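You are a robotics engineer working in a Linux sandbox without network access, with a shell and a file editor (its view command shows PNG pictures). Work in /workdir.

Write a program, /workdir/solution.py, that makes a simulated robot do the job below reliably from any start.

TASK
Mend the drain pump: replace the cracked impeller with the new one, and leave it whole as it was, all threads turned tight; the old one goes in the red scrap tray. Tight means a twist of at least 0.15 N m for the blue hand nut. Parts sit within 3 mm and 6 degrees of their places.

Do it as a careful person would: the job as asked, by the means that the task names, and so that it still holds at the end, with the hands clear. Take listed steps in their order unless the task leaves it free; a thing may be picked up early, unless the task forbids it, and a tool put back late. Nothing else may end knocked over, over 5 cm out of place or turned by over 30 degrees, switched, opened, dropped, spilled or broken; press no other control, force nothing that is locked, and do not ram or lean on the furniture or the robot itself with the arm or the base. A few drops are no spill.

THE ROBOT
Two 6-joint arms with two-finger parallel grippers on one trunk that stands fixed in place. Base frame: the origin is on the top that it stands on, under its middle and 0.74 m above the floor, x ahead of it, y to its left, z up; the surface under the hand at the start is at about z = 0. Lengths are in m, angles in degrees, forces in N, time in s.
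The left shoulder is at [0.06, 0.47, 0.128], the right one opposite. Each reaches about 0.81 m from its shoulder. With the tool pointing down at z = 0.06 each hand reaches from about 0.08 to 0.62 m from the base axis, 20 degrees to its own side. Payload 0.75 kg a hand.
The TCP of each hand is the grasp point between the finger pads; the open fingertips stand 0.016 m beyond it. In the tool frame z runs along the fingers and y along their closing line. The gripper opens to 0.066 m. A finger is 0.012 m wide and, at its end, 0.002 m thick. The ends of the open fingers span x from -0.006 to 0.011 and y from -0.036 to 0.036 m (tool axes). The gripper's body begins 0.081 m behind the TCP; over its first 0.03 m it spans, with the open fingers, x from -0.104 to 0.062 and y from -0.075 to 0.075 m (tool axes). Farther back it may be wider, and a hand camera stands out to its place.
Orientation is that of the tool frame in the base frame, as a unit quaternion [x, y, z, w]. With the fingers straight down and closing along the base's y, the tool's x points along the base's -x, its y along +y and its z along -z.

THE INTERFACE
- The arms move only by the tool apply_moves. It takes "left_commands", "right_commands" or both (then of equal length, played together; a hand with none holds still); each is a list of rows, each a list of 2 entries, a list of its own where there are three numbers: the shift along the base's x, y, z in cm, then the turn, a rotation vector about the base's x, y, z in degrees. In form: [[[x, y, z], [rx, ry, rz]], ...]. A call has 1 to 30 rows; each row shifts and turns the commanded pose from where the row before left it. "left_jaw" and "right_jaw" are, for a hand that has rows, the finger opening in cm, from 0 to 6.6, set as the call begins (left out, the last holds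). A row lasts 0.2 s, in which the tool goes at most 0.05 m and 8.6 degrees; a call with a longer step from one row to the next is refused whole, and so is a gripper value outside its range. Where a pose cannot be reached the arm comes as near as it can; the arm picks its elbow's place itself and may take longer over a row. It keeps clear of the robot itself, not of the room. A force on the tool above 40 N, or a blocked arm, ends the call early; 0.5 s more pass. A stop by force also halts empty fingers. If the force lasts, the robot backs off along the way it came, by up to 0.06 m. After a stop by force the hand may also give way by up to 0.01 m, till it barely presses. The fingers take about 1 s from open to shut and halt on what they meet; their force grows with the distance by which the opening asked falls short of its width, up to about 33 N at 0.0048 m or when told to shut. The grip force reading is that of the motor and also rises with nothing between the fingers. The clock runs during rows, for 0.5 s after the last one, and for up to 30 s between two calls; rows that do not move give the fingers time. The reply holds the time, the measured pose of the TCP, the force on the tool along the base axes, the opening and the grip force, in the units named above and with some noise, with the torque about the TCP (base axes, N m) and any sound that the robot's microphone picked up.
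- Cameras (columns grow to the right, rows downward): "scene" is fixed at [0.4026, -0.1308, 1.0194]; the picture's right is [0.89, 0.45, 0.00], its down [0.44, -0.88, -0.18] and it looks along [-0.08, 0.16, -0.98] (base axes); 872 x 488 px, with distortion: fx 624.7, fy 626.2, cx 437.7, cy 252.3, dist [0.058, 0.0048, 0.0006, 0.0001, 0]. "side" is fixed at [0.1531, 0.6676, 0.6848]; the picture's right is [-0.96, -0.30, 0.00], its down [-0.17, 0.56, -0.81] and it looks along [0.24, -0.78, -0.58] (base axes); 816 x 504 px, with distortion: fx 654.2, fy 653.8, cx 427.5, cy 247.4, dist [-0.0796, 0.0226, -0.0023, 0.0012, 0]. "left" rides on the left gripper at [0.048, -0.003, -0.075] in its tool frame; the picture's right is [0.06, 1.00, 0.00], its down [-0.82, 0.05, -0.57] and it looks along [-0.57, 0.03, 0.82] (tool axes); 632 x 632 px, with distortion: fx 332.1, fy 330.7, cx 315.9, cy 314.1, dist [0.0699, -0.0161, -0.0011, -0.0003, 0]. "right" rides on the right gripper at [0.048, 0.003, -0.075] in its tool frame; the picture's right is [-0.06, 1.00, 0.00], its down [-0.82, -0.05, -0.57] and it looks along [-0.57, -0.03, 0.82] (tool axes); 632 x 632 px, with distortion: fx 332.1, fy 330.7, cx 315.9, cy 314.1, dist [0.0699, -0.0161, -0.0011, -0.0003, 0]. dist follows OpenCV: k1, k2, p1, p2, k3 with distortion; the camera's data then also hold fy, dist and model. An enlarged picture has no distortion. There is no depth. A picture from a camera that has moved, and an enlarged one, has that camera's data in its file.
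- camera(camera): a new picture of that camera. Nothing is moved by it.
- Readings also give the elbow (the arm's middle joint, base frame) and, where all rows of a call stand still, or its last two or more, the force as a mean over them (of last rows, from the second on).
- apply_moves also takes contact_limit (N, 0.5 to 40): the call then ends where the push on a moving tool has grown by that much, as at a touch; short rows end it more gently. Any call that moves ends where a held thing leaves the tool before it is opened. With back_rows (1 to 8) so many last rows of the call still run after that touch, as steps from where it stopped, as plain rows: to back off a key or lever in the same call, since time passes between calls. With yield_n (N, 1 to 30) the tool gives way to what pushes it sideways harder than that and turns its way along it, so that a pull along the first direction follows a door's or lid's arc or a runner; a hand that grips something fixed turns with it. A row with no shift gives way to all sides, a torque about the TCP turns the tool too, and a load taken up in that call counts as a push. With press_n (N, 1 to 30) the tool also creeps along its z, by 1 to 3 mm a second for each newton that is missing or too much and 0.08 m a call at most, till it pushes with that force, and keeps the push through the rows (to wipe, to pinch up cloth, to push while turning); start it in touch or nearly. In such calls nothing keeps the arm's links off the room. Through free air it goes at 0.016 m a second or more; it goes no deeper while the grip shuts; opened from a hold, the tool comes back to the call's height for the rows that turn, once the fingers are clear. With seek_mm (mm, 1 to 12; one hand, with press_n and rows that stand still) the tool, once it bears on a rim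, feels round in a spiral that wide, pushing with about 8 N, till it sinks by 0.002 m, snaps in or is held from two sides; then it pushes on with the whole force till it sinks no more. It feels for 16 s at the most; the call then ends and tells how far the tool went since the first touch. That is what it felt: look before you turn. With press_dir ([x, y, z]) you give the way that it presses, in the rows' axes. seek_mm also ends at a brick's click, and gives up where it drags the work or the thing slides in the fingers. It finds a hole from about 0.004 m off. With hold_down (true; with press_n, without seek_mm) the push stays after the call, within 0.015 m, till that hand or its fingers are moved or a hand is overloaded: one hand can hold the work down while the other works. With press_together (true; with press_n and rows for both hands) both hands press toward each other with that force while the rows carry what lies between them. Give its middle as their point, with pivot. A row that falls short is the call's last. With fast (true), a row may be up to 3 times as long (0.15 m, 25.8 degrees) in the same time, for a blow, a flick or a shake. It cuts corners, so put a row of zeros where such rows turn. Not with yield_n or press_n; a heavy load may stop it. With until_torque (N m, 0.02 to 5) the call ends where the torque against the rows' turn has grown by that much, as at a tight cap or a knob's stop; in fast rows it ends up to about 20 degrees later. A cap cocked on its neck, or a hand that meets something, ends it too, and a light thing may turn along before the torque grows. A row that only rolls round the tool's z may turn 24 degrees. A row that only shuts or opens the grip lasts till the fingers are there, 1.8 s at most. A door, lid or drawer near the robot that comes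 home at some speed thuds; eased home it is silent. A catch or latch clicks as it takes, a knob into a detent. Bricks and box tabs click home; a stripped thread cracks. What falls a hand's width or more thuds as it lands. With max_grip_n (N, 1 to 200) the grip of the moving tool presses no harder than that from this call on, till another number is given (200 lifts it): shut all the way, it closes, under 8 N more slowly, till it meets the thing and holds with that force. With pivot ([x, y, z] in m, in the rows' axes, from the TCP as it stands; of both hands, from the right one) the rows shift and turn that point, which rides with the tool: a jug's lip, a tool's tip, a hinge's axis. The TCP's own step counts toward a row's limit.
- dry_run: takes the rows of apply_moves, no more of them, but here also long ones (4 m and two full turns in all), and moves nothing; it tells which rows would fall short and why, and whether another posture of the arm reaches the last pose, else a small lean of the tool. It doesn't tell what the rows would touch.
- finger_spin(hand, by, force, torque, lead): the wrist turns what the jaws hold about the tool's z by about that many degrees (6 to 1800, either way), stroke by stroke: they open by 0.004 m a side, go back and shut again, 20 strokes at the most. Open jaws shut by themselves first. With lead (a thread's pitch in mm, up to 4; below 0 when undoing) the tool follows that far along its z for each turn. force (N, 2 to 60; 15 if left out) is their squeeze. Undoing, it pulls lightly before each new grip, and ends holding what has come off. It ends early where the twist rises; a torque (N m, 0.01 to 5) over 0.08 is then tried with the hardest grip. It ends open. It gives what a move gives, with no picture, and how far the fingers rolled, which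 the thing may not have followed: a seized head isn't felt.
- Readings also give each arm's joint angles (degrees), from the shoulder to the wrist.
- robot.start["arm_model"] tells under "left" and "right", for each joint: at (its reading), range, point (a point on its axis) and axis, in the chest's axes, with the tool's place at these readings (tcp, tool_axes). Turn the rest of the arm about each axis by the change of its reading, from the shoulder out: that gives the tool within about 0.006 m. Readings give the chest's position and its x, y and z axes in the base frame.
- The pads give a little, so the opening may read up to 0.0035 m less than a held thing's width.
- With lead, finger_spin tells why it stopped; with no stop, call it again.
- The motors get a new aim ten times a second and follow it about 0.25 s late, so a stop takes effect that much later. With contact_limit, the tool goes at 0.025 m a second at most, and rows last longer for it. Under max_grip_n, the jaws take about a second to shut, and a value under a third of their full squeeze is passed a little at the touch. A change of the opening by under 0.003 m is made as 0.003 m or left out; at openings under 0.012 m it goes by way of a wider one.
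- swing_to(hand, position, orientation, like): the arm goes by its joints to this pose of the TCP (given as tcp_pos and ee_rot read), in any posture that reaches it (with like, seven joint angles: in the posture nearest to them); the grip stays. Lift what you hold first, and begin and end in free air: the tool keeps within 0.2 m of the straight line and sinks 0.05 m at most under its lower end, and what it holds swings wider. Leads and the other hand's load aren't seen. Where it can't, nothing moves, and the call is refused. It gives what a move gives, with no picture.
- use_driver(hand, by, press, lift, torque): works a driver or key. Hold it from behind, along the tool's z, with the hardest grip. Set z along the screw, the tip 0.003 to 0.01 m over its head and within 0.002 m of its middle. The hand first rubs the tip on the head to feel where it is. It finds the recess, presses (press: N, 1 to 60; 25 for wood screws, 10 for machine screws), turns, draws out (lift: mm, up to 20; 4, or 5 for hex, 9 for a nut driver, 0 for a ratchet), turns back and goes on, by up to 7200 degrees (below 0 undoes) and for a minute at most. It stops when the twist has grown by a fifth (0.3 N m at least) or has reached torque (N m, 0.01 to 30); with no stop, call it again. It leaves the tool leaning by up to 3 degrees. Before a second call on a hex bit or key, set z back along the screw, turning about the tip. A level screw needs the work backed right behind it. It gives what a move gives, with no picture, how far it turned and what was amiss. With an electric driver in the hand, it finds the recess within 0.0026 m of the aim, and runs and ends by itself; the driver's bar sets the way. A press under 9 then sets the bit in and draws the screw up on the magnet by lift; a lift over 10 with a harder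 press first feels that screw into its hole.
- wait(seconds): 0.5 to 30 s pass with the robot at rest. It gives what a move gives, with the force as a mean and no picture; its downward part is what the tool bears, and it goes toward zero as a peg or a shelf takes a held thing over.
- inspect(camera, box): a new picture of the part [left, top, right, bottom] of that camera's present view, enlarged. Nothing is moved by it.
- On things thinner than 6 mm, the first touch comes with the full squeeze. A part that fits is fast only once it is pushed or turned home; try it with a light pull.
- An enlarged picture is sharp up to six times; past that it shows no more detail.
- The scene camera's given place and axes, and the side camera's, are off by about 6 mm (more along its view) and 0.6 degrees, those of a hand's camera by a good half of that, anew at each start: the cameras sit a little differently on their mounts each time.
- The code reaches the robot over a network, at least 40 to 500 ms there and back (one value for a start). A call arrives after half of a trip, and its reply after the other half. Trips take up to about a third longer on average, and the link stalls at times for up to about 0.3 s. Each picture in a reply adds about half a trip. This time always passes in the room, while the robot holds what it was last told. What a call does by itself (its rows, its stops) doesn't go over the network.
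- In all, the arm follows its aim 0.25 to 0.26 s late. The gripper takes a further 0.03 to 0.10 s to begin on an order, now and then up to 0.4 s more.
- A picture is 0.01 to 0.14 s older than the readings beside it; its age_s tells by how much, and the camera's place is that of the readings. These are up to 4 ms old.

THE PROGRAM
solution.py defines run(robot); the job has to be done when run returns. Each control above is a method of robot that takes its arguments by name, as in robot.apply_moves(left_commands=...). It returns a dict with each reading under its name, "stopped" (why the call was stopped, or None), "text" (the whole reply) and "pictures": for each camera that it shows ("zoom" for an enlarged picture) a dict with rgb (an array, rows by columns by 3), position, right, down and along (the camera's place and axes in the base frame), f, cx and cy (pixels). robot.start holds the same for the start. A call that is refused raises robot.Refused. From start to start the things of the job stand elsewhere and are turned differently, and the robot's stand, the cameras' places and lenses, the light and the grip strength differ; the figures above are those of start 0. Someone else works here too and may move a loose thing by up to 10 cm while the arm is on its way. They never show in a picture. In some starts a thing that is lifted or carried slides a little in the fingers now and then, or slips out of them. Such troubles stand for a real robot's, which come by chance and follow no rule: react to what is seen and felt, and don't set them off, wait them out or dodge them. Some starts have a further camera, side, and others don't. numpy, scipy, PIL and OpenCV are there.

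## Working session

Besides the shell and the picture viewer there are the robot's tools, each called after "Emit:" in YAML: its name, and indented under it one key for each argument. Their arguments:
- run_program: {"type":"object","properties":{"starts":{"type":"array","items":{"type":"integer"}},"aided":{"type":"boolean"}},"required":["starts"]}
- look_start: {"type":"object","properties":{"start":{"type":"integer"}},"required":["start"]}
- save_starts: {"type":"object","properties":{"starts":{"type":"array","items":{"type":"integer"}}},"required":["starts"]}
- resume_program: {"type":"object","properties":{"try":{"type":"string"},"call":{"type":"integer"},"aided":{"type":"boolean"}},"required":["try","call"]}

Start 0 reads:
time: 0.0
left_tcp_pos: [0.2677, 0.1133, 0.2979]
left_ee_rot: [0.0, 1.0, 0.006, -0.003]
left_contact_force: [0.3, -0.6, 0.6]
left_wrist_torque: [0.03, -0.01, 0.0]
left_gripper_width: 0.066
left_finger_force: 0.0
left_joint angles: [59.8, 13.9, 0.0, 58.0, 0.0, 108.9, 59.7]
left_elbow: [0.1258, 0.3581, 0.405]
right_tcp_pos: [0.2701, -0.1048, 0.2985]
right_ee_rot: [0.0, 1.0, -0.005, -0.003]
right_contact_force: [0.1, 0.3, -0.1]
right_wrist_torque: [0.01, -0.03, 0.03]
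right_gripper_width: 0.066
right_finger_force: 0.0
right_joint angles: [60.1, 16.1, 0.0, 54.8, 0.0, 109.8, 60.0]
right_elbow: [0.13, -0.3479, 0.4]
chest position: [-0.0, 0.0, 0.1279]
chest axes: [[1.0, -0.0002, 0.0], [0.0002, 1.0, 0.0], [0.0, 0.0, 1.0]]
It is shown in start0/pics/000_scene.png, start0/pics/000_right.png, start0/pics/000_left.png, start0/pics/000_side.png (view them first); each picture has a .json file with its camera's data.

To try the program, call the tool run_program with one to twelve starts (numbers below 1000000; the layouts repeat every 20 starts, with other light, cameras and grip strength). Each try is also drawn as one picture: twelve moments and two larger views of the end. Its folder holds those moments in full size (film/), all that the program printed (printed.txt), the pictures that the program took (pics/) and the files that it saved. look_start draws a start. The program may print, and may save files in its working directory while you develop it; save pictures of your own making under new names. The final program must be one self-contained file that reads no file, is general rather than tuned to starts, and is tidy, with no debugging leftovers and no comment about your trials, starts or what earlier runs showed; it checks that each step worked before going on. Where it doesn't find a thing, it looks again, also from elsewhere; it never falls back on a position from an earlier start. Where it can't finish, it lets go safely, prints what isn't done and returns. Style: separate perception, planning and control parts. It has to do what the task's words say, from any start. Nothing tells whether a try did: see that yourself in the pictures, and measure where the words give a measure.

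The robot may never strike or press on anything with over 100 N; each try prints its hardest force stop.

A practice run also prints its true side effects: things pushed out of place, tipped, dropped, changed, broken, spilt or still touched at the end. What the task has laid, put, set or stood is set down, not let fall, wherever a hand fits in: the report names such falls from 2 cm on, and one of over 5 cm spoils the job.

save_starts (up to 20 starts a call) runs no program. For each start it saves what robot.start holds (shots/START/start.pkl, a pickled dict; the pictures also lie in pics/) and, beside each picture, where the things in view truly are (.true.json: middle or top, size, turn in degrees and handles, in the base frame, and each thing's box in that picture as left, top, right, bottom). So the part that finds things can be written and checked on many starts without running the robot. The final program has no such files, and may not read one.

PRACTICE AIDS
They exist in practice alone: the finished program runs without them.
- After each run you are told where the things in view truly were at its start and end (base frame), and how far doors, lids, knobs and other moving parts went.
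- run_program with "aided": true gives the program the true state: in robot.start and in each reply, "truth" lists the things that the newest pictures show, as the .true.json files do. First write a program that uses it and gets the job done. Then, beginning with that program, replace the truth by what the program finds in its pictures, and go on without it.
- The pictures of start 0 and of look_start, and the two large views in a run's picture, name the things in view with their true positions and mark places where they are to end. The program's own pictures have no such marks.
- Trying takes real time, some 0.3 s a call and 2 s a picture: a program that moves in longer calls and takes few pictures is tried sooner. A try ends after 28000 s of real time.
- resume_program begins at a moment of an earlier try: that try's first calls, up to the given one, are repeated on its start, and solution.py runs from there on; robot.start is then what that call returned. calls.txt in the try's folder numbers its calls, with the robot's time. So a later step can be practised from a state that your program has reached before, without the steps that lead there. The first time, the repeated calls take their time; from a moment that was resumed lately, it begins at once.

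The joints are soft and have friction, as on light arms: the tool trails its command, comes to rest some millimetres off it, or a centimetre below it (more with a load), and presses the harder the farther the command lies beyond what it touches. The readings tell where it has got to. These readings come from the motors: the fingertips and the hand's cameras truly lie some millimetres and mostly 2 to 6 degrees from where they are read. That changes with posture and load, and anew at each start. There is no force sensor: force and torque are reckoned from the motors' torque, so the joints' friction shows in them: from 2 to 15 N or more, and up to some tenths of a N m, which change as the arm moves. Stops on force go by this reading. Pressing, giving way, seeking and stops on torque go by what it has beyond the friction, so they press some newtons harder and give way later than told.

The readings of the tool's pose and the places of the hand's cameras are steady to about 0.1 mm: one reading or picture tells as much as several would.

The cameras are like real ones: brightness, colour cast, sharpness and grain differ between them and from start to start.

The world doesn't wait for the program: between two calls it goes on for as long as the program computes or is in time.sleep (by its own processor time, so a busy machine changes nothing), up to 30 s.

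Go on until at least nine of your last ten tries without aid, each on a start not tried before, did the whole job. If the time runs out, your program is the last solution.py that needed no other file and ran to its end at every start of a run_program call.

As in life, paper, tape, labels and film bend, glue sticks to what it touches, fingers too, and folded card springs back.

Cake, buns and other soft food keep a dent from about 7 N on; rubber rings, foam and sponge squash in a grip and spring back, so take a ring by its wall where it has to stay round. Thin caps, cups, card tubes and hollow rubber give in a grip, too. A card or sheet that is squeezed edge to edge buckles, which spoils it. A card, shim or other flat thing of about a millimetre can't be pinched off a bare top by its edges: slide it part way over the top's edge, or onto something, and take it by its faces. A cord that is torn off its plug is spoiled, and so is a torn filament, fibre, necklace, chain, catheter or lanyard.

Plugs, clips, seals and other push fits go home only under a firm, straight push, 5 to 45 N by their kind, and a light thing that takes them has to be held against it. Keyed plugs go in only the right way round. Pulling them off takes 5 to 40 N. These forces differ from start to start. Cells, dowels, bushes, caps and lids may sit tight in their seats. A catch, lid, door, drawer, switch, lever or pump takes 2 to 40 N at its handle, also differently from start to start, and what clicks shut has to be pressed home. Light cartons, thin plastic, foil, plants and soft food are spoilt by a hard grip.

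```bash
cd /workdir; ls -laR . | head -50; cat start0/pics/*.json; nproc; free -g; python3 -c "import cv2, scipy, numpy; print(cv2.__version__, scipy.__version__, numpy.__version__)"
```

```text
.:
total 16
drwxr-xr-x  4 agent agent 4096 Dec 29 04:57 .
drwxr-xr-x 22 root  root  4096 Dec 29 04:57 ..
drwxr-xr-x  2 agent agent 4096 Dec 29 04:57 pics
drwxr-xr-x  3 agent agent 4096 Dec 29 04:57 start0

./pics:
total 8
drwxr-xr-x 2 agent agent 4096 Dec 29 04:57 .
drwxr-xr-x 4 agent agent 4096 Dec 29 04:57 ..

./start0:
total 12
drwxr-xr-x 3 agent agent 4096 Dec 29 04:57 .
drwxr-xr-x 4 agent agent 4096 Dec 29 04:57 ..
drwxr-xr-x 2 agent agent 4096 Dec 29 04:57 pics

./start0/pics:
total 2192
drwxr-xr-x 2 agent agent   4096 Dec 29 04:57 .
drwxr-xr-x 3 agent agent   4096 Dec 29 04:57 ..
-rw-r--r-- 1 agent agent    275 Jan  1  1970 000_left.json
-rw-r--r-- 1 agent agent 609725 Jan  1  1970 000_left.png
-rw-r--r-- 1 agent agent    280 Jan  1  1970 000_right.json
-rw-r--r-- 1 agent agent 590934 Jan  1  1970 000_right.png
-rw-r--r-- 1 agent agent    274 Jan  1  1970 000_scene.json
-rw-r--r-- 1 agent agent 524556 Jan  1  1970 000_scene.png
-rw-r--r-- 1 agent agent    277 Jan  1  1970 000_side.json
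-rw-r--r-- 1 agent agent 486224 Jan  1  1970 000_side.png
{"position": [0.22, 0.1092, 0.3729], "right": [-0.0593, 0.9982, 0.0129], "down": [0.8198, 0.0414, 0.5712], "along": [0.5696, 0.0444, -0.8208], "f": 332.1, "cx": 315.9, "cy": 314.1, "fy": 330.7, "dist": [0.0699, -0.0161, -0.0011, -0.0003, 0], "model": "radial", "age_s": 0.02}{"position": [0.2232, -0.1021, 0.3736], "right": [0.0594, 0.9982, -0.0097], "down": [0.8199, -0.0431, 0.5709], "along": [0.5694, -0.0419, -0.821], "f": 332.1, "cx": 315.9, "cy": 314.1, "fy": 330.7, "dist": [0.0699, -0.0161, -0.0011, -0.0003, 0], "model": "radial", "age_s": 0.027}{"position": [0.4026, -0.1308, 1.0194], "right": [0.8934, 0.4492, 0.0], "down": [0.4416, -0.8783, -0.1831], "along": [-0.0822, 0.1636, -0.9831], "f": 624.7, "cx": 437.7, "cy": 252.3, "fy": 626.2, "dist": [0.058, 0.0048, 0.0006, 0.0001, 0], "model": "radial", "age_s": 0.098}{"position": [0.1531, 0.6676, 0.6848], "right": [-0.9552, -0.296, 0.0], "down": [-0.1729, 0.5577, -0.8118], "along": [0.2403, -0.7755, -0.5839], "f": 654.2, "cx": 427.5, "cy": 247.4, "fy": 653.8, "dist": [-0.0796, 0.0226, -0.0023, 0.0012, 0], "model": "radial", "age_s": 0.085}2
               total        used        free      shared  buff/cache   available
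Mem:               3           0           3           0           0           3
Swap:              0           0           0
4.12.0 1.16.1 2.3.5
```

View /workdir/start0/pics/000_scene.png

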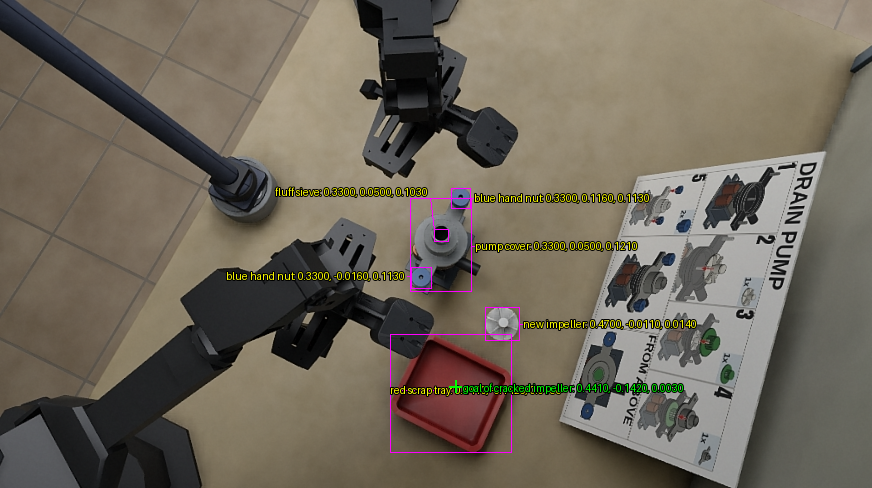

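View /workdir/start0/pics/000_side.png

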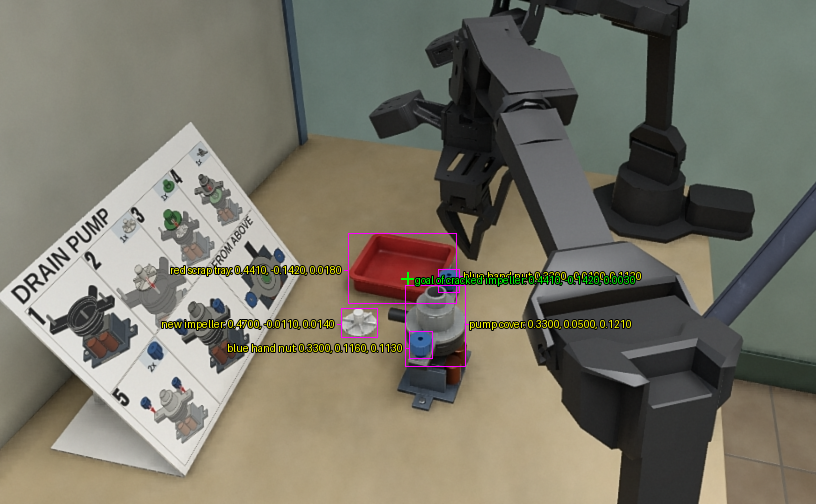

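View /workdir/start0/pics/000_left.png

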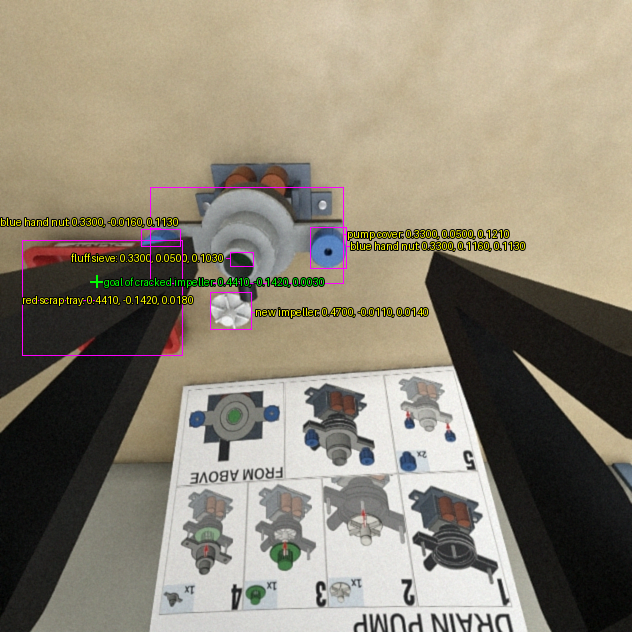

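View /workdir/start0/pics/000_right.png

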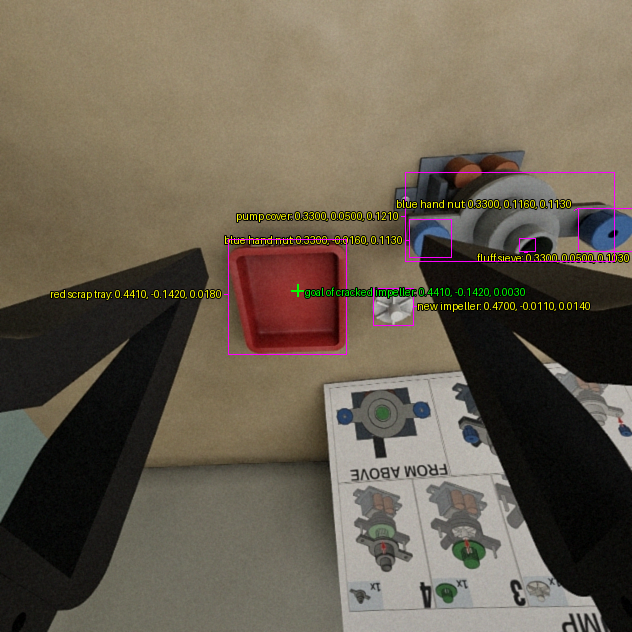

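Emit:
save_starts:
  starts: [0,1,2,3,4,5,6,7,8,9,10,11,12,13,14,15,16,17,18,19]

```text
shots/0: start.pkl, pics/000_scene.true.json, pics/000_right.true.json, pics/000_left.true.json, pics/000_side.true.json
shots/1: start.pkl, pics/000_scene.true.json, pics/000_right.true.json, pics/000_left.true.json, pics/000_side.true.json
shots/2: start.pkl, pics/000_scene.true.json, pics/000_right.true.json, pics/000_left.true.json, pics/000_side.true.json
shots/3: start.pkl, pics/000_scene.true.json, pics/000_right.true.json, pics/000_left.true.json, pics/000_side.true.json
shots/4: start.pkl, pics/000_scene.true.json, pics/000_right.true.json, pics/000_left.true.json, pics/000_side.true.json
shots/5: start.pkl, pics/000_scene.true.json, pics/000_right.true.json, pics/000_left.true.json, pics/000_side.true.json
shots/6: start.pkl, pics/000_scene.true.json, pics/000_right.true.json, pics/000_left.true.json, pics/000_side.true.json
shots/7: start.pkl, pics/000_scene.true.json, pics/000_right.true.json, pics/000_left.true.json, pics/000_side.true.json
shots/8: start.pkl, pics/000_scene.true.json, pics/000_right.true.json, pics/000_left.true.json, pics/000_side.true.json
shots/9: start.pkl, pics/000_scene.true.json, pics/000_right.true.json, pics/000_left.true.json, pics/000_side.true.json
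shots/10: start.pkl, pics/000_scene.true.json, pics/000_right.true.json, pics/000_left.true.json, pics/000_side.true.json
shots/11: start.pkl, pics/000_scene.true.json, pics/000_right.true.json, pics/000_left.true.json, pics/000_side.true.json
shots/12: start.pkl, pics/000_scene.true.json, pics/000_right.true.json, pics/000_left.true.json, pics/000_side.true.json
shots/13: start.pkl, pics/000_scene.true.json, pics/000_right.true.json, pics/000_left.true.json, pics/000_side.true.json
shots/14: start.pkl, pics/000_scene.true.json, pics/000_right.true.json, pics/000_left.true.json, pics/000_side.true.json
shots/15: start.pkl, pics/000_scene.true.json, pics/000_right.true.json, pics/000_left.true.json, pics/000_side.true.json
shots/16: start.pkl, pics/000_scene.true.json, pics/000_right.true.json, pics/000_left.true.json, pics/000_side.true.json
shots/17: start.pkl, pics/000_scene.true.json, pics/000_right.true.json, pics/000_left.true.json, pics/000_side.true.json
shots/18: start.pkl, pics/000_scene.true.json, pics/000_right.true.json, pics/000_left.true.json, pics/000_side.true.json
shots/19: start.pkl, pics/000_scene.true.json, pics/000_right.true.json, pics/000_left.true.json, pics/000_side.true.json
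```

```bash
cd /workdir; ls shots/0 shots/0/pics; cat shots/0/pics/*.true.json; python3 -c "
import pickle
s=pickle.load(open('shots/0/start.pkl','rb'))
for k,v in s.items():
    if k=='pictures':
        for c,p in v.items(): print(c,{kk:(vv if kk!='rgb' else vv.shape) for kk,vv in p.items()})
    else: print(k,repr(v))
"
```

```text
shots/0:
pics
start.pkl

shots/0/pics:
000_left.json
000_left.png
000_left.true.json
000_right.json
000_right.png
000_right.true.json
000_scene.json
000_scene.png
000_scene.true.json
000_side.json
000_side.png
000_side.true.json
{"time_s": 0.0, "things": [{"name": "new impeller", "centre": [0.47, -0.011, 0.014], "size": [0.054, 0.051, 0.027], "yaw": -56.0, "tilt": 0, "foot_top_z": [0.0, 0.027], "box": [210, 292, 251, 329]}, {"name": "fluff sieve", "centre": [0.33, 0.05, 0.103], "size": [0.072, 0.072, 0.03], "yaw": -90.0, "tilt": 0, "foot_top_z": [0.088, 0.118], "box": [230, 252, 253, 266]}, {"name": "pump cover", "centre": [0.33, 0.05, 0.121], "size": [0.158, 0.08, 0.054], "yaw": -90.0, "tilt": 0, "foot_top_z": [0.094, 0.148], "box": [150, 187, 343, 283]}, {"name": "blue hand nut", "centre": [0.33, 0.116, 0.113], "size": [0.028, 0.027, 0.026], "yaw": -90.0, "tilt": 0, "foot_top_z": [0.1, 0.126], "box": [310, 227, 346, 268]}, {"name": "blue hand nut", "centre": [0.33, -0.016, 0.113], "size": [0.028, 0.027, 0.026], "yaw": -90.0, "tilt": 0, "foot_top_z": [0.1, 0.126], "box": [141, 229, 180, 246]}, {"name": "red scrap tray", "top": [0.441, -0.142, 0.003], "size": [0.11, 0.13], "yaw": -90.0}, {"name": "red scrap tray", "centre": [0.441, -0.142, 0.018], "size": [0.12, 0.14, 0.035], "yaw": -90.0, "tilt": 0, "foot_top_z": [0.0, 0.035], "box": [22, 240, 182, 355]}]}{"time_s": 0.0, "things": [{"name": "new impeller", "centre": [0.47, -0.011, 0.014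], "size": [0.054, 0.051, 0.027], "yaw": -56.0, "tilt": 0, "foot_top_z": [0.0, 0.027], "box": [373, 288, 413, 325]}, {"name": "fluff sieve", "centre": [0.33, 0.05, 0.103], "size": [0.072, 0.072, 0.03], "yaw": -90.0, "tilt": 0, "foot_top_z": [0.088, 0.118], "box": [519, 238, 535, 251]}, {"name": "pump cover", "centre": [0.33, 0.05, 0.121], "size": [0.158, 0.08, 0.054], "yaw": -90.0, "tilt": 0, "foot_top_z": [0.094, 0.148], "box": [405, 172, 614, 261]}, {"name": "blue hand nut", "centre": [0.33, 0.116, 0.113], "size": [0.028, 0.027, 0.026], "yaw": -90.0, "tilt": 0, "foot_top_z": [0.1, 0.126], "box": [578, 208, 635, 251]}, {"name": "blue hand nut", "centre": [0.33, -0.016, 0.113], "size": [0.028, 0.027, 0.026], "yaw": -90.0, "tilt": 0, "foot_top_z": [0.1, 0.126], "box": [409, 219, 451, 257]}, {"name": "red scrap tray", "top": [0.441, -0.142, 0.003], "size": [0.11, 0.13], "yaw": -90.0}, {"name": "red scrap tray", "centre": [0.441, -0.142, 0.018], "size": [0.12, 0.14, 0.035], "yaw": -90.0, "tilt": 0, "foot_top_z": [0.0, 0.035], "box": [228, 239, 346, 354]}]}{"time_s": 0.0, "things": [{"name": "new impeller", "centre": [0.47, -0.011, 0.014], "size": [0.054, 0.051, 0.027], "yaw": -56.0, "tilt": 0, "foot_top_z": [0.0, 0.027], "box": [485, 307, 519, 340]}, {"name": "fluff sieve", "centre": [0.33, 0.05, 0.103], "size": [0.072, 0.072, 0.03], "yaw": -90.0, "tilt": 0, "foot_top_z": [0.088, 0.118], "box": [434, 229, 448, 241]}, {"name": "pump cover", "centre": [0.33, 0.05, 0.121], "size": [0.158, 0.08, 0.054], "yaw": -90.0, "tilt": 0, "foot_top_z": [0.094, 0.148], "box": [410, 198, 471, 291]}, {"name": "blue hand nut", "centre": [0.33, 0.116, 0.113], "size": [0.028, 0.027, 0.026], "yaw": -90.0, "tilt": 0, "foot_top_z": [0.1, 0.126], "box": [451, 188, 470, 208]}, {"name": "blue hand nut",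 "centre": [0.33, -0.016, 0.113], "size": [0.028, 0.027, 0.026], "yaw": -90.0, "tilt": 0, "foot_top_z": [0.1, 0.126], "box": [411, 267, 431, 288]}, {"name": "red scrap tray", "top": [0.441, -0.142, 0.003], "size": [0.11, 0.13], "yaw": -90.0}, {"name": "red scrap tray", "centre": [0.441, -0.142, 0.018], "size": [0.12, 0.14, 0.035], "yaw": -90.0, "tilt": 0, "foot_top_z": [0.0, 0.035], "box": [390, 334, 511, 452]}]}{"time_s": 0.0, "things": [{"name": "new impeller", "centre": [0.47, -0.011, 0.014], "size": [0.054, 0.051, 0.027], "yaw": -56.0, "tilt": 0, "foot_top_z": [0.0, 0.027], "box": [341, 308, 377, 337]}, {"name": "fluff sieve", "centre": [0.33, 0.05, 0.103], "size": [0.072, 0.072, 0.03], "yaw": -90.0, "tilt": 0, "foot_top_z": [0.088, 0.118]}, {"name": "pump cover", "centre": [0.33, 0.05, 0.121], "size": [0.158, 0.08, 0.054], "yaw": -90.0, "tilt": 0, "foot_top_z": [0.094, 0.148], "box": [405, 285, 465, 366]}, {"name": "blue hand nut", "centre": [0.33, 0.116, 0.113], "size": [0.028, 0.027, 0.026], "yaw": -90.0, "tilt": 0, "foot_top_z": [0.1, 0.126], "box": [409, 331, 432, 358]}, {"name": "blue hand nut", "centre": [0.33, -0.016, 0.113], "size": [0.028, 0.027, 0.026], "yaw": -90.0, "tilt": 0, "foot_top_z": [0.1, 0.126], "box": [438, 269, 459, 292]}, {"name": "red scrap tray", "top": [0.441, -0.142, 0.003], "size": [0.11, 0.13], "yaw": -90.0}, {"name": "red scrap tray", "centre": [0.441, -0.142, 0.018], "size": [0.12, 0.14, 0.035], "yaw": -90.0, "tilt": 0, "foot_top_z": [0.0, 0.035], "box": [348, 233, 456, 303]}]}stopped None
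text 'time: 0.0\nleft_tcp_pos: [0.2677, 0.1133, 0.2979]\nleft_ee_rot: [0.0, 1.0, 0.006, -0.003]\nleft_contact_force: [0.3, -0.6, 0.6]\nleft_wrist_torque: [0.03, -0.01, 0.0]\nleft_gripper_width: 0.066\nleft_finger_force: 0.0\nleft_joint angles: [59.8, 13.9, 0.0, 58.0, 0.0, 108.9, 59.7]\nleft_elbow: [0.1258, 0.3581, 0.405]\nright_tcp_pos: [0.2701, -0.1048, 0.2985]\nright_ee_rot: [0.0, 1.0, -0.005, -0.003]\nright_contact_force: [0.1, 0.3, -0.1]\nright_wrist_torque: [0.01, -0.03, 0.03]\nright_gripper_width: 0.066\nright_finger_force: 0.0\nright_joint angles: [60.1, 16.1, 0.0, 54.8, 0.0, 109.8, 60.0]\nright_elbow: [0.13, -0.3479, 0.4]\nchest position: [-0.0, 0.0, 0.1279]\nchest axes: [[1.0, -0.0002, 0.0], [0.0002, 1.0, 0.0], [0.0, 0.0, 1.0]]'
time 0.0
left_tcp_pos [0.2677, 0.1133, 0.2979]
left_ee_rot [0.0, 1.0, 0.006, -0.003]
left_contact_force [0.3, -0.6, 0.6]
left_wrist_torque [0.03, -0.01, 0.0]
left_gripper_width 0.066
left_finger_force 0.0
left_joint angles [59.8, 13.9, 0.0, 58.0, 0.0, 108.9, 59.7]
left_elbow [0.1258, 0.3581, 0.405]
right_tcp_pos [0.2701, -0.1048, 0.2985]
right_ee_rot [0.0, 1.0, -0.005, -0.003]
right_contact_force [0.1, 0.3, -0.1]
right_wrist_torque [0.01, -0.03, 0.03]
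right_gripper_width 0.066
right_finger_force 0.0
right_joint angles [60.1, 16.1, 0.0, 54.8, 0.0, 109.8, 60.0]
right_elbow [0.13, -0.3479, 0.4]
chest position [-0.0, 0.0, 0.1279]
chest axes [[1.0, -0.0002, 0.0], [0.0002, 1.0, 0.0], [0.0, 0.0, 1.0]]
scene {'position': array([ 0.4026, -0.1308,  1.0194]), 'right': array([0.8934, 0.4492, 0.    ]), 'down': array([ 0.4416, -0.8783, -0.1831]), 'along': array([-0.0822,  0.1636, -0.9831]), 'f': 624.7, 'cx': 437.7, 'cy': 252.3, 'fy': 626.2, 'dist': array([0.058 , 0.0048, 0.0006, 0.0001, 0.    ]), 'model': 'radial', 'age_s': 0.098, 'rgb': (488, 872, 3)}
right {'position': array([ 0.2232, -0.1021,  0.3736]), 'right': array([ 0.0594,  0.9982, -0.0097]), 'down': array([ 0.8199, -0.0431,  0.5709]), 'along': array([ 0.5694, -0.0419, -0.821 ]), 'f': 332.1, 'cx': 315.9, 'cy': 314.1, 'fy': 330.7, 'dist': array([ 0.0699, -0.0161, -0.0011, -0.0003,  0.    ]), 'model': 'radial', 'age_s': 0.027, 'rgb': (632, 632, 3)}
left {'position': array([0.22  , 0.1092, 0.3729]), 'right': array([-0.0593,  0.9982,  0.0129]), 'down': array([0.8198, 0.0414, 0.5712]), 'along': array([ 0.5696,  0.0444, -0.8208]), 'f': 332.1, 'cx': 315.9, 'cy': 314.1, 'fy': 330.7, 'dist': array([ 0.0699, -0.0161, -0.0011, -0.0003,  0.    ]), 'model': 'radial', 'age_s': 0.02, 'rgb': (632, 632, 3)}
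side {'position': array([0.1531, 0.6676, 0.6848]), 'right': array([-0.9552, -0.296 ,  0.    ]), 'down': array([-0.1729,  0.5577, -0.8118]), 'along': array([ 0.2403, -0.7755, -0.5839]), 'f': 654.2, 'cx': 427.5, 'cy': 247.4, 'fy': 653.8, 'dist': array([-0.0796,  0.0226, -0.0023,  0.0012,  0.    ]), 'model': 'radial', 'age_s': 0.085, 'rgb': (504, 816, 3)}
arm_model {'left': {'at': [59.8, 13.95, 0.01, 58.01, -0.03, 108.86, 59.72], 'range': [[-175.0, 175.0], [-104.0, 70.0], [0.0, 0.0], [2.0, 178.0], [-175.0, 175.0], [-105.0, 126.0], [-175.0, 175.0]], 'point': [[0.06, 0.47, -0.048], [0.06, 0.47, 0.0], [0.06, 0.47, 0.0], [0.1254, 0.3575, 0.2768], [0.2211, 0.1932, 0.3388], [0.2689, 0.111, 0.3697], [0.2682, 0.1123, 0.265]], 'axis': [[0.0, 0.0, -1.0], [0.8643, 0.503, 0.0], [0.0, 0.0, 0.0], [0.8643, 0.503, 0.0], [-0.4783, 0.8218, -0.3097], [0.8642, 0.5031, 0.0005], [0.0068, -0.0126, 0.9999]], 'slides': [False, False, False, False, False, False, False], 'tcp': [0.2676, 0.1135, 0.17], 'tool_axes': [[-1.0, 0.0004, 0.006], [0.0005, 0.9999, 0.0126], [-0.006, 0.0126, -0.9999]]}, 'right': {'at': [60.06, 16.07, 0.0, 54.79, 0.05, 109.79, 60.02], 'range': [[-175.0, 175.0], [-104.0, 70.0], [0.0, 0.0], [2.0, 178.0], [-175.0, 175.0], [-105.0, 126.0], [-175.0, 175.0]], 'point': [[0.06, -0.47, -0.048], [0.06, -0.47, 0.0], [0.06, -0.47, 0.0], [0.13, -0.3485, 0.2718], [0.2243, -0.1847, 0.3374], [0.2714, -0.1028, 0.3702], [0.2708, -0.1038, 0.2655]], 'axis': [[0.0, 0.0, 1.0], [-0.8666, 0.499, 0.0], [0.0, 0.0, 0.0], [-0.8666, 0.499, 0.0], [0.4714, 0.8187, 0.3279], [-0.8667, 0.4988, 0.0008], [-0.0063, -0.0094, -0.9999]], 'slides': [False, False, False, False, False, False, False], 'tcp': [0.2702, -0.1047, 0.1705], 'tool_axes': [[-1.0, -0.0002, 0.0055], [-0.0002, 1.0, -0.0094], [-0.0055, -0.0094, -0.9999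]]}}
```

```bash
cd /workdir; python3 -c "
import json,pickle,glob
for i in range(20):
    s=pickle.load(open(f'shots/{i}/start.pkl','rb'))
    print('==',i,[ (k,s[k]['rgb'].shape,round(s[k]['f'])) for k in ('scene','side','left','right') if k in s], s['scene']['position'], s['left_tcp_pos'], s['right_tcp_pos'], s['arm_model']['left']['point'][1], s['chest position'])
    t=json.load(open(f'shots/{i}/pics/000_scene.true.json'))
    for th in t['things']:
        print('   ',th['name'],th.get('centre',th.get('top')),th['size'],th['yaw'],th.get('foot_top_z'))
"
```

```text
Traceback (most recent call last):
  File "<string>", line 5, in <module>
    print('==',i,[ (k,s[k]['rgb'].shape,round(s[k]['f'])) for k in ('scene','side','left','right') if k in s], s['scene']['position'], s['left_tcp_pos'], s['right_tcp_pos'], s['arm_model']['left']['point'][1], s['chest position'])
                                                                                                               ~^^^^^^^^^
KeyError: 'scene'
```

```bash
cd /workdir; mkdir -p v; python3 -c "
import cv2,numpy as np
ims=[cv2.resize(cv2.imread(f'shots/{i}/pics/000_scene.png'),(654,366)) for i in range(20)]
for k in range(2):
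    sub=ims[k*10:k*10+10]+[np.zeros_like(ims[0])]*2
    cv2.imwrite(f'v/scenes{k}.png',np.vstack([np.hstack(sub[r*3:r*3+3]) for r in range(4)]))
"
```

```text
(no output)
```

```bash
cd /workdir; python3 -c "
import json,pickle,glob
for i in range(20):
    s=pickle.load(open(f'shots/{i}/start.pkl','rb')); P=s['pictures']
    print('==',i,[ (k,P[k]['rgb'].shape[:2],round(P[k]['f'])) for k in P], P['scene']['position'], s['left_tcp_pos'], s['right_tcp_pos'], s['arm_model']['left']['point'][1], s['chest position'])
    t=json.load(open(f'shots/{i}/pics/000_scene.true.json'))
    for th in t['things']:
        print('   ',th['name'],th.get('centre',th.get('top')),th['size'],th['yaw'],th.get('foot_top_z'))
"
```

```text
== 0 [('scene', (488, 872), 625), ('right', (632, 632), 332), ('left', (632, 632), 332), ('side', (504, 816), 654)] [ 0.4026 -0.1308  1.0194] [0.2677, 0.1133, 0.2979] [0.2701, -0.1048, 0.2985] [0.06, 0.47, 0.0] [-0.0, 0.0, 0.1279]
    new impeller [0.47, -0.011, 0.014] [0.054, 0.051, 0.027] -56.0 [0.0, 0.027]
    fluff sieve [0.33, 0.05, 0.103] [0.072, 0.072, 0.03] -90.0 [0.088, 0.118]
    pump cover [0.33, 0.05, 0.121] [0.158, 0.08, 0.054] -90.0 [0.094, 0.148]
    blue hand nut [0.33, 0.116, 0.113] [0.028, 0.027, 0.026] -90.0 [0.1, 0.126]
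    blue hand nut [0.33, -0.016, 0.113] [0.028, 0.027, 0.026] -90.0 [0.1, 0.126]
    red scrap tray [0.441, -0.142, 0.003] [0.11, 0.13] -90.0 None
    red scrap tray [0.441, -0.142, 0.018] [0.12, 0.14, 0.035] -90.0 [0.0, 0.035]
== 1 [('scene', (488, 872), 664), ('right', (632, 632), 332), ('left', (632, 632), 332), ('side', (504, 816), 540)] [-0.0911 -0.0957  1.3261] [0.267, 0.1143, 0.2984] [0.2697, -0.1061, 0.2983] [0.06, 0.47, 0.0] [-0.0001, 0.0, 0.1279]
    new impeller [0.227, -0.075, 0.014] [0.054, 0.051, 0.027] 140.0 [0.0, 0.027]
    fluff sieve [0.33, 0.05, 0.103] [0.072, 0.072, 0.03] -90.0 [0.088, 0.118]
    pump cover [0.33, 0.05, 0.121] [0.158, 0.08, 0.054] -90.0 [0.094, 0.148]
    blue hand nut [0.33, 0.116, 0.113] [0.028, 0.027, 0.026] -90.0 [0.1, 0.126]
    blue hand nut [0.33, -0.016, 0.113] [0.028, 0.027, 0.026] -90.0 [0.1, 0.126]
    red scrap tray [0.417, -0.151, 0.003] [0.11, 0.13] 41.0 None
    red scrap tray [0.417, -0.151, 0.018] [0.12, 0.14, 0.035] 41.0 [0.0, 0.035]
== 2 [('scene', (488, 872), 664), ('right', (632, 632), 332), ('left', (632, 632), 332), ('side', (504, 816), 654)] [-0.2894 -0.1192  1.4047] [0.2836, 0.0629, 0.2977] [0.2602, -0.1273, 0.2989] [0.06, 0.47, 0.0] [0.0001, -0.0002, 0.128]
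    new impeller [0.097, -0.111, 0.014] [0.054, 0.051, 0.027] 160.0 [0.0, 0.027]
    fluff sieve [0.28, 0.05, 0.103] [0.072, 0.072, 0.03] -90.0 [0.088, 0.118]
    pump cover [0.28, 0.05, 0.121] [0.158, 0.08, 0.054] -90.0 [0.094, 0.148]
    blue hand nut [0.28, 0.116, 0.113] [0.028, 0.027, 0.026] -90.0 [0.1, 0.126]
    blue hand nut [0.28, -0.016, 0.113] [0.028, 0.027, 0.026] -90.0 [0.1, 0.126]
    red scrap tray [0.28, -0.29, 0.003] [0.11, 0.13] -90.0 None
    red scrap tray [0.28, -0.29, 0.018] [0.12, 0.14, 0.035] -90.0 [0.0, 0.035]
    leaflet [0.66, 0.094, 0.133] [0.42, 0.193, 0.265] -88.0 [0.0, 0.265]
== 3 [('scene', (488, 872), 664), ('right', (632, 632), 332), ('left', (632, 632), 332), ('side', (504, 816), 649)] [0.0944 0.2628 1.0723] [0.3003, 0.1893, 0.3327] [0.2854, -0.0532, 0.2974] [0.06, 0.47, 0.0] [-0.0001, 0.0002, 0.1282]
    new impeller [0.179, 0.103, 0.014] [0.054, 0.051, 0.027] 162.0 [0.0, 0.027]
    fluff sieve [0.28, 0.1, 0.103] [0.072, 0.072, 0.03] -90.0 [0.088, 0.118]
    pump cover [0.28, 0.1, 0.121] [0.158, 0.08, 0.054] -90.0 [0.094, 0.148]
    blue hand nut [0.28, 0.166, 0.113] [0.028, 0.027, 0.026] -90.0 [0.1, 0.126]
    blue hand nut [0.28, 0.034, 0.113] [0.028, 0.027, 0.026] -90.0 [0.1, 0.126]
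    red scrap tray [0.232, -0.122, 0.003] [0.11, 0.13] 74.0 None
    red scrap tray [0.232, -0.122, 0.018] [0.12, 0.14, 0.035] 74.0 [0.0, 0.035]
    leaflet [0.611, 0.158, 0.133] [0.42, 0.193, 0.265] -102.0 [0.0, 0.265]
== 4 [('scene', (488, 872), 620), ('right', (632, 632), 332), ('left', (632, 632), 332), ('side', (504, 816), 570)] [-0.0337 -0.0622  0.9883] [0.2711, 0.1037, 0.2984] [0.2697, -0.1063, 0.298] [0.06, 0.47, 0.0] [0.0, -0.0001, 0.128]
    new impeller [0.406, -0.033, 0.014] [0.054, 0.051, 0.027] -80.0 [0.0, 0.027]
    fluff sieve [0.33, 0.05, 0.103] [0.072, 0.072, 0.03] -90.0 [0.088, 0.118]
    pump cover [0.33, 0.05, 0.121] [0.158, 0.08, 0.054] -90.0 [0.094, 0.148]
    blue hand nut [0.33, 0.116, 0.113] [0.028, 0.027, 0.026] -90.0 [0.1, 0.126]
    blue hand nut [0.33, -0.016, 0.113] [0.028, 0.027, 0.026] -90.0 [0.1, 0.126]
    red scrap tray [0.261, -0.156, 0.003] [0.11, 0.13] 116.0 None
    red scrap tray [0.261, -0.156, 0.018] [0.12, 0.14, 0.035] 116.0 [0.0, 0.035]
    leaflet [0.604, 0.085, 0.133] [0.42, 0.193, 0.265] -87.0 [0.0, 0.265]
== 5 [('scene', (488, 872), 664), ('right', (632, 632), 332), ('left', (632, 632), 332), ('side', (504, 816), 654)] [-0.039   0.0228  1.0319] [0.2676, 0.1127, 0.299] [0.277, -0.0866, 0.2984] [0.06, 0.47, 0.0] [0.0, -0.0, 0.1279]
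    new impeller [0.169, -0.043, 0.014] [0.054, 0.051, 0.027] -121.0 [0.0, 0.027]
    fluff sieve [0.28, 0.1, 0.103] [0.072, 0.072, 0.03] -90.0 [0.088, 0.118]
    pump cover [0.28, 0.1, 0.121] [0.158, 0.08, 0.054] -90.0 [0.094, 0.148]
    blue hand nut [0.28, 0.166, 0.113] [0.028, 0.027, 0.026] -90.0 [0.1, 0.126]
    blue hand nut [0.28, 0.034, 0.113] [0.028, 0.027, 0.026] -90.0 [0.1, 0.126]
    red scrap tray [0.28, -0.24, 0.003] [0.11, 0.13] -90.0 None
    red scrap tray [0.28, -0.24, 0.018] [0.12, 0.14, 0.035] -90.0 [0.0, 0.035]
    leaflet [0.571, 0.014, 0.133] [0.42, 0.193, 0.265] -95.0 [0.0, 0.265]
== 6 [('scene', (488, 872), 602), ('right', (632, 632), 332), ('left', (632, 632), 332), ('side', (504, 816), 654)] [-0.0671 -0.014   1.0175] [0.2823, 0.0679, 0.2982] [0.2572, -0.1333, 0.2988] [0.06, 0.47, 0.0] [-0.0, -0.0003, 0.1281]
    new impeller [0.237, -0.052, 0.014] [0.054, 0.051, 0.027] 159.0 [0.0, 0.027]
    fluff sieve [0.33, 0.0, 0.103] [0.072, 0.072, 0.03] -90.0 [0.088, 0.118]
    pump cover [0.33, 0.0, 0.121] [0.158, 0.08, 0.054] -90.0 [0.094, 0.148]
    blue hand nut [0.33, 0.066, 0.113] [0.028, 0.027, 0.026] -90.0 [0.1, 0.126]
    blue hand nut [0.33, -0.066, 0.113] [0.028, 0.027, 0.026] -90.0 [0.1, 0.126]
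    red scrap tray [0.439, -0.184, 0.003] [0.11, 0.13] -97.0 None
    red scrap tray [0.439, -0.184, 0.018] [0.12, 0.14, 0.035] -97.0 [0.0, 0.035]
    leaflet [0.677, 0.112, 0.133] [0.42, 0.193, 0.265] -88.0 [0.0, 0.265]
== 7 [('scene', (488, 872), 664), ('right', (632, 632), 332), ('left', (632, 632), 332), ('side', (504, 816), 654)] [-0.0523  0.0471  1.0403] [0.3022, 0.1851, 0.2986] [0.2722, -0.0999, 0.2981] [0.06, 0.47, 0.0] [0.0001, -0.0001, 0.128]
    new impeller [0.409, 0.072, 0.014] [0.054, 0.051, 0.027] -115.0 [0.0, 0.027]
    fluff sieve [0.28, 0.1, 0.103] [0.072, 0.072, 0.03] -90.0 [0.088, 0.118]
    pump cover [0.28, 0.1, 0.121] [0.158, 0.08, 0.054] -90.0 [0.094, 0.148]
    blue hand nut [0.28, 0.166, 0.113] [0.028, 0.027, 0.026] -90.0 [0.1, 0.126]
    blue hand nut [0.28, 0.034, 0.113] [0.028, 0.027, 0.026] -90.0 [0.1, 0.126]
    red scrap tray [0.28, -0.24, 0.003] [0.11, 0.13] -90.0 None
    red scrap tray [0.28, -0.24, 0.018] [0.12, 0.14, 0.035] -90.0 [0.0, 0.035]
    leaflet [0.596, 0.177, 0.133] [0.42, 0.193, 0.265] -95.0 [0.0, 0.265]
== 8 [('scene', (488, 872), 590), ('right', (632, 632), 332), ('left', (632, 632), 332), ('side', (504, 816), 654)] [ 0.2358 -0.3187  1.1612] [0.287, 0.2086, 0.2994] [0.3004, -0.4701, 0.3262] [0.06, 0.47, 0.0] [0.0001, 0.0001, 0.1279]
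    new impeller [0.1, 0.106, 0.014] [0.054, 0.051, 0.027] -21.0 [0.0, 0.027]
    fluff sieve [0.23, 0.1, 0.103] [0.072, 0.072, 0.03] -90.0 [0.088, 0.118]
    pump cover [0.23, 0.1, 0.121] [0.158, 0.08, 0.054] -90.0 [0.094, 0.148]
    blue hand nut [0.23, 0.166, 0.113] [0.028, 0.027, 0.026] -90.0 [0.1, 0.126]
    blue hand nut [0.23, 0.034, 0.113] [0.028, 0.027, 0.026] -90.0 [0.1, 0.126]
    red scrap tray [0.23, -0.24, 0.003] [0.11, 0.13] -90.0 None
    leaflet [0.48, 0.2, 0.133] [0.42, 0.193, 0.265] -104.0 [0.0, 0.265]
    red scrap tray [0.23, -0.24, 0.018] [0.12, 0.14, 0.035] -90.0 [0.0, 0.035]
== 9 [('scene', (488, 872), 625), ('right', (632, 632), 332), ('left', (632, 632), 332), ('side', (504, 816), 583)] [ 0.4404 -0.1003  1.0842] [0.2626, 0.1237, 0.2987] [0.2804, -0.0752, 0.2979] [0.06, 0.47, 0.0] [0.0001, -0.0, 0.1281]
    new impeller [0.292, -0.039, 0.014] [0.054, 0.051, 0.027] -57.0 [0.0, 0.027]
    fluff sieve [0.28, 0.1, 0.103] [0.072, 0.072, 0.03] -90.0 [0.088, 0.118]
    pump cover [0.28, 0.1, 0.121] [0.158, 0.08, 0.054] -90.0 [0.094, 0.148]
    blue hand nut [0.28, 0.166, 0.113] [0.028, 0.027, 0.026] -90.0 [0.1, 0.126]
    blue hand nut [0.28, 0.034, 0.113] [0.028, 0.027, 0.026] -90.0 [0.1, 0.126]
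    red scrap tray [0.28, -0.24, 0.003] [0.11, 0.13] -90.0 None
    red scrap tray [0.28, -0.24, 0.018] [0.12, 0.14, 0.035] -90.0 [0.0, 0.035]
    leaflet [0.607, 0.159, 0.133] [0.42, 0.193, 0.265] -101.0 [0.0, 0.265]
== 10 [('scene', (488, 872), 664), ('right', (632, 632), 332), ('left', (632, 632), 332), ('side', (504, 816), 654)] [ 0.1793 -0.1573  1.3851] [0.3133, 0.1669, 0.2988] [0.2732, -0.0966, 0.2974] [0.06, 0.47, 0.0] [-0.0, -0.0002, 0.128]
    new impeller [0.391, 0.104, 0.014] [0.054, 0.051, 0.027] 138.0 [0.0, 0.027]
    fluff sieve [0.28, 0.1, 0.103] [0.072, 0.072, 0.03] -90.0 [0.088, 0.118]
    pump cover [0.28, 0.1, 0.121] [0.158, 0.08, 0.054] -90.0 [0.094, 0.148]
    blue hand nut [0.28, 0.166, 0.113] [0.028, 0.027, 0.026] -90.0 [0.1, 0.126]
    blue hand nut [0.28, 0.034, 0.113] [0.028, 0.027, 0.026] -90.0 [0.1, 0.126]
    red scrap tray [0.28, -0.24, 0.003] [0.11, 0.13] -90.0 None
    red scrap tray [0.28, -0.24, 0.018] [0.12, 0.14, 0.035] -90.0 [0.0, 0.035]
    leaflet [0.605, -0.023, 0.133] [0.42, 0.193, 0.265] -97.0 [0.0, 0.265]
== 11 [('scene', (488, 872), 478), ('right', (632, 632), 332), ('left', (632, 632), 332), ('side', (504, 816), 654)] [0.0108 0.0605 1.0265] [0.2973, 0.1938, 0.3292] [0.2789, -0.0819, 0.2983] [0.06, 0.47, 0.0] [-0.0, 0.0001, 0.128]
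    new impeller [0.155, 0.133, 0.014] [0.054, 0.051, 0.027] 165.0 [0.0, 0.027]
    fluff sieve [0.28, 0.1, 0.103] [0.072, 0.072, 0.03] -90.0 [0.088, 0.118]
    pump cover [0.28, 0.1, 0.121] [0.158, 0.08, 0.054] -90.0 [0.094, 0.148]
    blue hand nut [0.28, 0.166, 0.113] [0.028, 0.027, 0.026] -90.0 [0.1, 0.126]
    blue hand nut [0.28, 0.034, 0.113] [0.028, 0.027, 0.026] -90.0 [0.1, 0.126]
    red scrap tray [0.28, -0.24, 0.003] [0.11, 0.13] -90.0 None
    red scrap tray [0.28, -0.24, 0.018] [0.12, 0.14, 0.035] -90.0 [0.0, 0.035]
    leaflet [0.62, -0.031, 0.133] [0.42, 0.193, 0.265] -79.0 [0.0, 0.265]
== 12 [('scene', (488, 872), 664), ('right', (632, 632), 332), ('left', (632, 632), 332), ('side', (504, 816), 627)] [-0.0611 -0.0798  1.0385] [0.2909, 0.2034, 0.3336] [0.2834, -0.0649, 0.2974] [0.06, 0.47, 0.0] [0.0, -0.0001, 0.1279]
    new impeller [0.127, 0.081, 0.014] [0.054, 0.051, 0.027] 35.0 [0.0, 0.027]
    fluff sieve [0.28, 0.1, 0.103] [0.072, 0.072, 0.03] -90.0 [0.088, 0.118]
    pump cover [0.28, 0.1, 0.121] [0.158, 0.08, 0.054] -90.0 [0.094, 0.148]
    blue hand nut [0.28, 0.166, 0.113] [0.028, 0.027, 0.026] -90.0 [0.1, 0.126]
    blue hand nut [0.28, 0.034, 0.113] [0.028, 0.027, 0.026] -90.0 [0.1, 0.126]
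    red scrap tray [0.28, -0.24, 0.003] [0.11, 0.13] -90.0 None
    leaflet [0.526, 0.021, 0.133] [0.42, 0.193, 0.265] -108.0 [0.0, 0.265]
    red scrap tray [0.28, -0.24, 0.018] [0.12, 0.14, 0.035] -90.0 [0.0, 0.035]
== 13 [('scene', (488, 872), 664), ('right', (632, 632), 332), ('left', (632, 632), 332), ('side', (504, 816), 492)] [-0.1428 -0.27    1.2595] [0.2649, 0.1185, 0.2978] [0.2768, -0.0881, 0.2976] [0.06, 0.47, 0.0] [0.0001, -0.0001, 0.1279]
    new impeller [0.322, -0.026, 0.014] [0.054, 0.051, 0.027] -43.0 [0.0, 0.027]
    fluff sieve [0.28, 0.1, 0.103] [0.072, 0.072, 0.03] -90.0 [0.088, 0.118]
    pump cover [0.28, 0.1, 0.121] [0.158, 0.08, 0.054] -90.0 [0.094, 0.148]
    blue hand nut [0.28, 0.166, 0.113] [0.028, 0.027, 0.026] -90.0 [0.1, 0.126]
    blue hand nut [0.28, 0.034, 0.113] [0.028, 0.027, 0.026] -90.0 [0.1, 0.126]
    red scrap tray [0.28, -0.24, 0.003] [0.11, 0.13] -90.0 None
    red scrap tray [0.28, -0.24, 0.018] [0.12, 0.14, 0.035] -90.0 [0.0, 0.035]
    leaflet [0.565, -0.02, 0.133] [0.42, 0.193, 0.265] -85.0 [0.0, 0.265]
== 14 [('scene', (488, 872), 480), ('right', (632, 632), 332), ('left', (632, 632), 332), ('side', (504, 816), 654)] [ 0.0174 -0.3265  0.9723] [0.2644, 0.1202, 0.2987] [0.2819, -0.0693, 0.2973] [0.06, 0.47, 0.0] [0.0002, 0.0001, 0.128]
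    new impeller [0.152, -0.047, 0.014] [0.054, 0.051, 0.027] -173.0 [0.0, 0.027]
    fluff sieve [0.18, 0.1, 0.103] [0.072, 0.072, 0.03] -90.0 [0.088, 0.118]
    pump cover [0.18, 0.1, 0.121] [0.158, 0.08, 0.054] -90.0 [0.094, 0.148]
    blue hand nut [0.18, 0.166, 0.113] [0.028, 0.027, 0.026] -90.0 [0.1, 0.126]
    blue hand nut [0.18, 0.034, 0.113] [0.028, 0.027, 0.026] -90.0 [0.1, 0.126]
    red scrap tray [0.18, -0.24, 0.003] [0.11, 0.13] -90.0 None
    leaflet [0.512, 0.081, 0.133] [0.42, 0.193, 0.265] -78.0 [0.0, 0.265]
    red scrap tray [0.18, -0.24, 0.018] [0.12, 0.14, 0.035] -90.0 [0.0, 0.035]
== 15 [('scene', (488, 872), 530), ('right', (632, 632), 332), ('left', (632, 632), 332), ('side', (504, 816), 647)] [ 0.4496 -0.097   1.0952] [0.2778, 0.0848, 0.2979] [0.313, -0.1656, 0.2983] [0.06, 0.47, 0.0] [-0.0001, -0.0, 0.128]
    new impeller [0.322, -0.166, 0.014] [0.054, 0.051, 0.027] -58.0 [0.0, 0.027]
    fluff sieve [0.33, 0.05, 0.103] [0.072, 0.072, 0.03] -90.0 [0.088, 0.118]
    pump cover [0.33, 0.05, 0.121] [0.158, 0.08, 0.054] -90.0 [0.094, 0.148]
    blue hand nut [0.33, 0.116, 0.113] [0.028, 0.027, 0.026] -90.0 [0.1, 0.126]
    blue hand nut [0.33, -0.016, 0.113] [0.028, 0.027, 0.026] -90.0 [0.1, 0.126]
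    red scrap tray [0.33, -0.29, 0.003] [0.11, 0.13] -90.0 None
    red scrap tray [0.33, -0.29, 0.018] [0.12, 0.14, 0.035] -90.0 [0.0, 0.035]
    leaflet [0.617, 0.112, 0.133] [0.42, 0.193, 0.265] -110.0 [0.0, 0.265]
== 16 [('scene', (488, 872), 664), ('right', (632, 632), 332), ('left', (632, 632), 332), ('side', (504, 816), 522)] [-0.1972 -0.1982  1.3145] [0.2827, 0.0644, 0.2973] [0.3137, -0.1647, 0.298] [0.06, 0.47, 0.0] [-0.0, -0.0, 0.128]
    new impeller [0.301, -0.085, 0.014] [0.054, 0.051, 0.027] 68.0 [0.0, 0.027]
    fluff sieve [0.28, 0.05, 0.103] [0.072, 0.072, 0.03] -90.0 [0.088, 0.118]
    pump cover [0.28, 0.05, 0.121] [0.158, 0.08, 0.054] -90.0 [0.094, 0.148]
    blue hand nut [0.28, 0.116, 0.113] [0.028, 0.027, 0.026] -90.0 [0.1, 0.126]
    blue hand nut [0.28, -0.016, 0.113] [0.028, 0.027, 0.026] -90.0 [0.1, 0.126]
    red scrap tray [0.331, -0.247, 0.003] [0.11, 0.13] 138.0 None
    red scrap tray [0.331, -0.247, 0.018] [0.12, 0.14, 0.035] 138.0 [0.0, 0.035]
    leaflet [0.57, 0.105, 0.133] [0.42, 0.193, 0.265] -86.0 [0.0, 0.265]
== 17 [('scene', (488, 872), 507), ('right', (632, 632), 332), ('left', (632, 632), 332), ('side', (504, 816), 654)] [ 0.0605 -0.1156  1.0046] [0.2718, 0.1008, 0.2982] [0.2781, -0.0828, 0.2982] [0.06, 0.47, 0.0] [0.0001, -0.0001, 0.1278]
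    new impeller [0.305, -0.084, 0.014] [0.054, 0.051, 0.027] -148.0 [0.0, 0.027]
    fluff sieve [0.23, 0.1, 0.103] [0.072, 0.072, 0.03] -90.0 [0.088, 0.118]
    pump cover [0.23, 0.1, 0.121] [0.158, 0.08, 0.054] -90.0 [0.094, 0.148]
    blue hand nut [0.23, 0.166, 0.113] [0.028, 0.027, 0.026] -90.0 [0.1, 0.126]
    blue hand nut [0.23, 0.034, 0.113] [0.028, 0.027, 0.026] -90.0 [0.1, 0.126]
    red scrap tray [0.23, -0.24, 0.003] [0.11, 0.13] -90.0 None
    red scrap tray [0.23, -0.24, 0.018] [0.12, 0.14, 0.035] -90.0 [0.0, 0.035]
    leaflet [0.549, 0.016, 0.133] [0.42, 0.193, 0.265] -72.0 [0.0, 0.265]
== 18 [('scene', (488, 872), 664), ('right', (632, 632), 332), ('left', (632, 632), 332), ('side', (504, 816), 654)] [0.1206 0.1665 0.9872] [0.3059, 0.1793, 0.2991] [0.2725, -0.0989, 0.2979] [0.06, 0.47, 0.0] [-0.0001, -0.0001, 0.1278]
    new impeller [0.431, 0.03, 0.014] [0.054, 0.051, 0.027] -37.0 [0.0, 0.027]
    fluff sieve [0.33, 0.1, 0.103] [0.072, 0.072, 0.03] -90.0 [0.088, 0.118]
    pump cover [0.33, 0.1, 0.121] [0.158, 0.08, 0.054] -90.0 [0.094, 0.148]
    blue hand nut [0.33, 0.166, 0.113] [0.028, 0.027, 0.026] -90.0 [0.1, 0.126]
    blue hand nut [0.33, 0.034, 0.113] [0.028, 0.027, 0.026] -90.0 [0.1, 0.126]
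    red scrap tray [0.33, -0.111, 0.003] [0.11, 0.13] -6.0 None
    red scrap tray [0.33, -0.111, 0.018] [0.12, 0.14, 0.035] -6.0 [0.0, 0.035]
    leaflet [0.674, 0.188, 0.133] [0.42, 0.193, 0.265] -76.0 [0.0, 0.265]
== 19 [('scene', (488, 872), 664), ('right', (632, 632), 332), ('left', (632, 632), 332), ('side', (504, 816), 654)] [-0.0589  0.0911  1.0088] [0.3022, 0.1856, 0.2988] [0.2794, -0.0786, 0.2977] [0.06, 0.47, 0.0] [0.0, 0.0001, 0.128]
    new impeller [0.303, 0.23, 0.014] [0.054, 0.051, 0.027] -94.0 [0.0, 0.027]
    fluff sieve [0.28, 0.1, 0.103] [0.072, 0.072, 0.03] -90.0 [0.088, 0.118]
    pump cover [0.28, 0.1, 0.121] [0.158, 0.08, 0.054] -90.0 [0.094, 0.148]
    blue hand nut [0.28, 0.166, 0.113] [0.028, 0.027, 0.026] -90.0 [0.1, 0.126]
    blue hand nut [0.28, 0.034, 0.113] [0.028, 0.027, 0.026] -90.0 [0.1, 0.126]
    red scrap tray [0.28, -0.24, 0.003] [0.11, 0.13] -90.0 None
    leaflet [0.513, 0.214, 0.133] [0.42, 0.193, 0.265] -78.0 [0.0, 0.265]
    red scrap tray [0.28, -0.24, 0.018] [0.12, 0.14, 0.035] -90.0 [0.0, 0.035]
```

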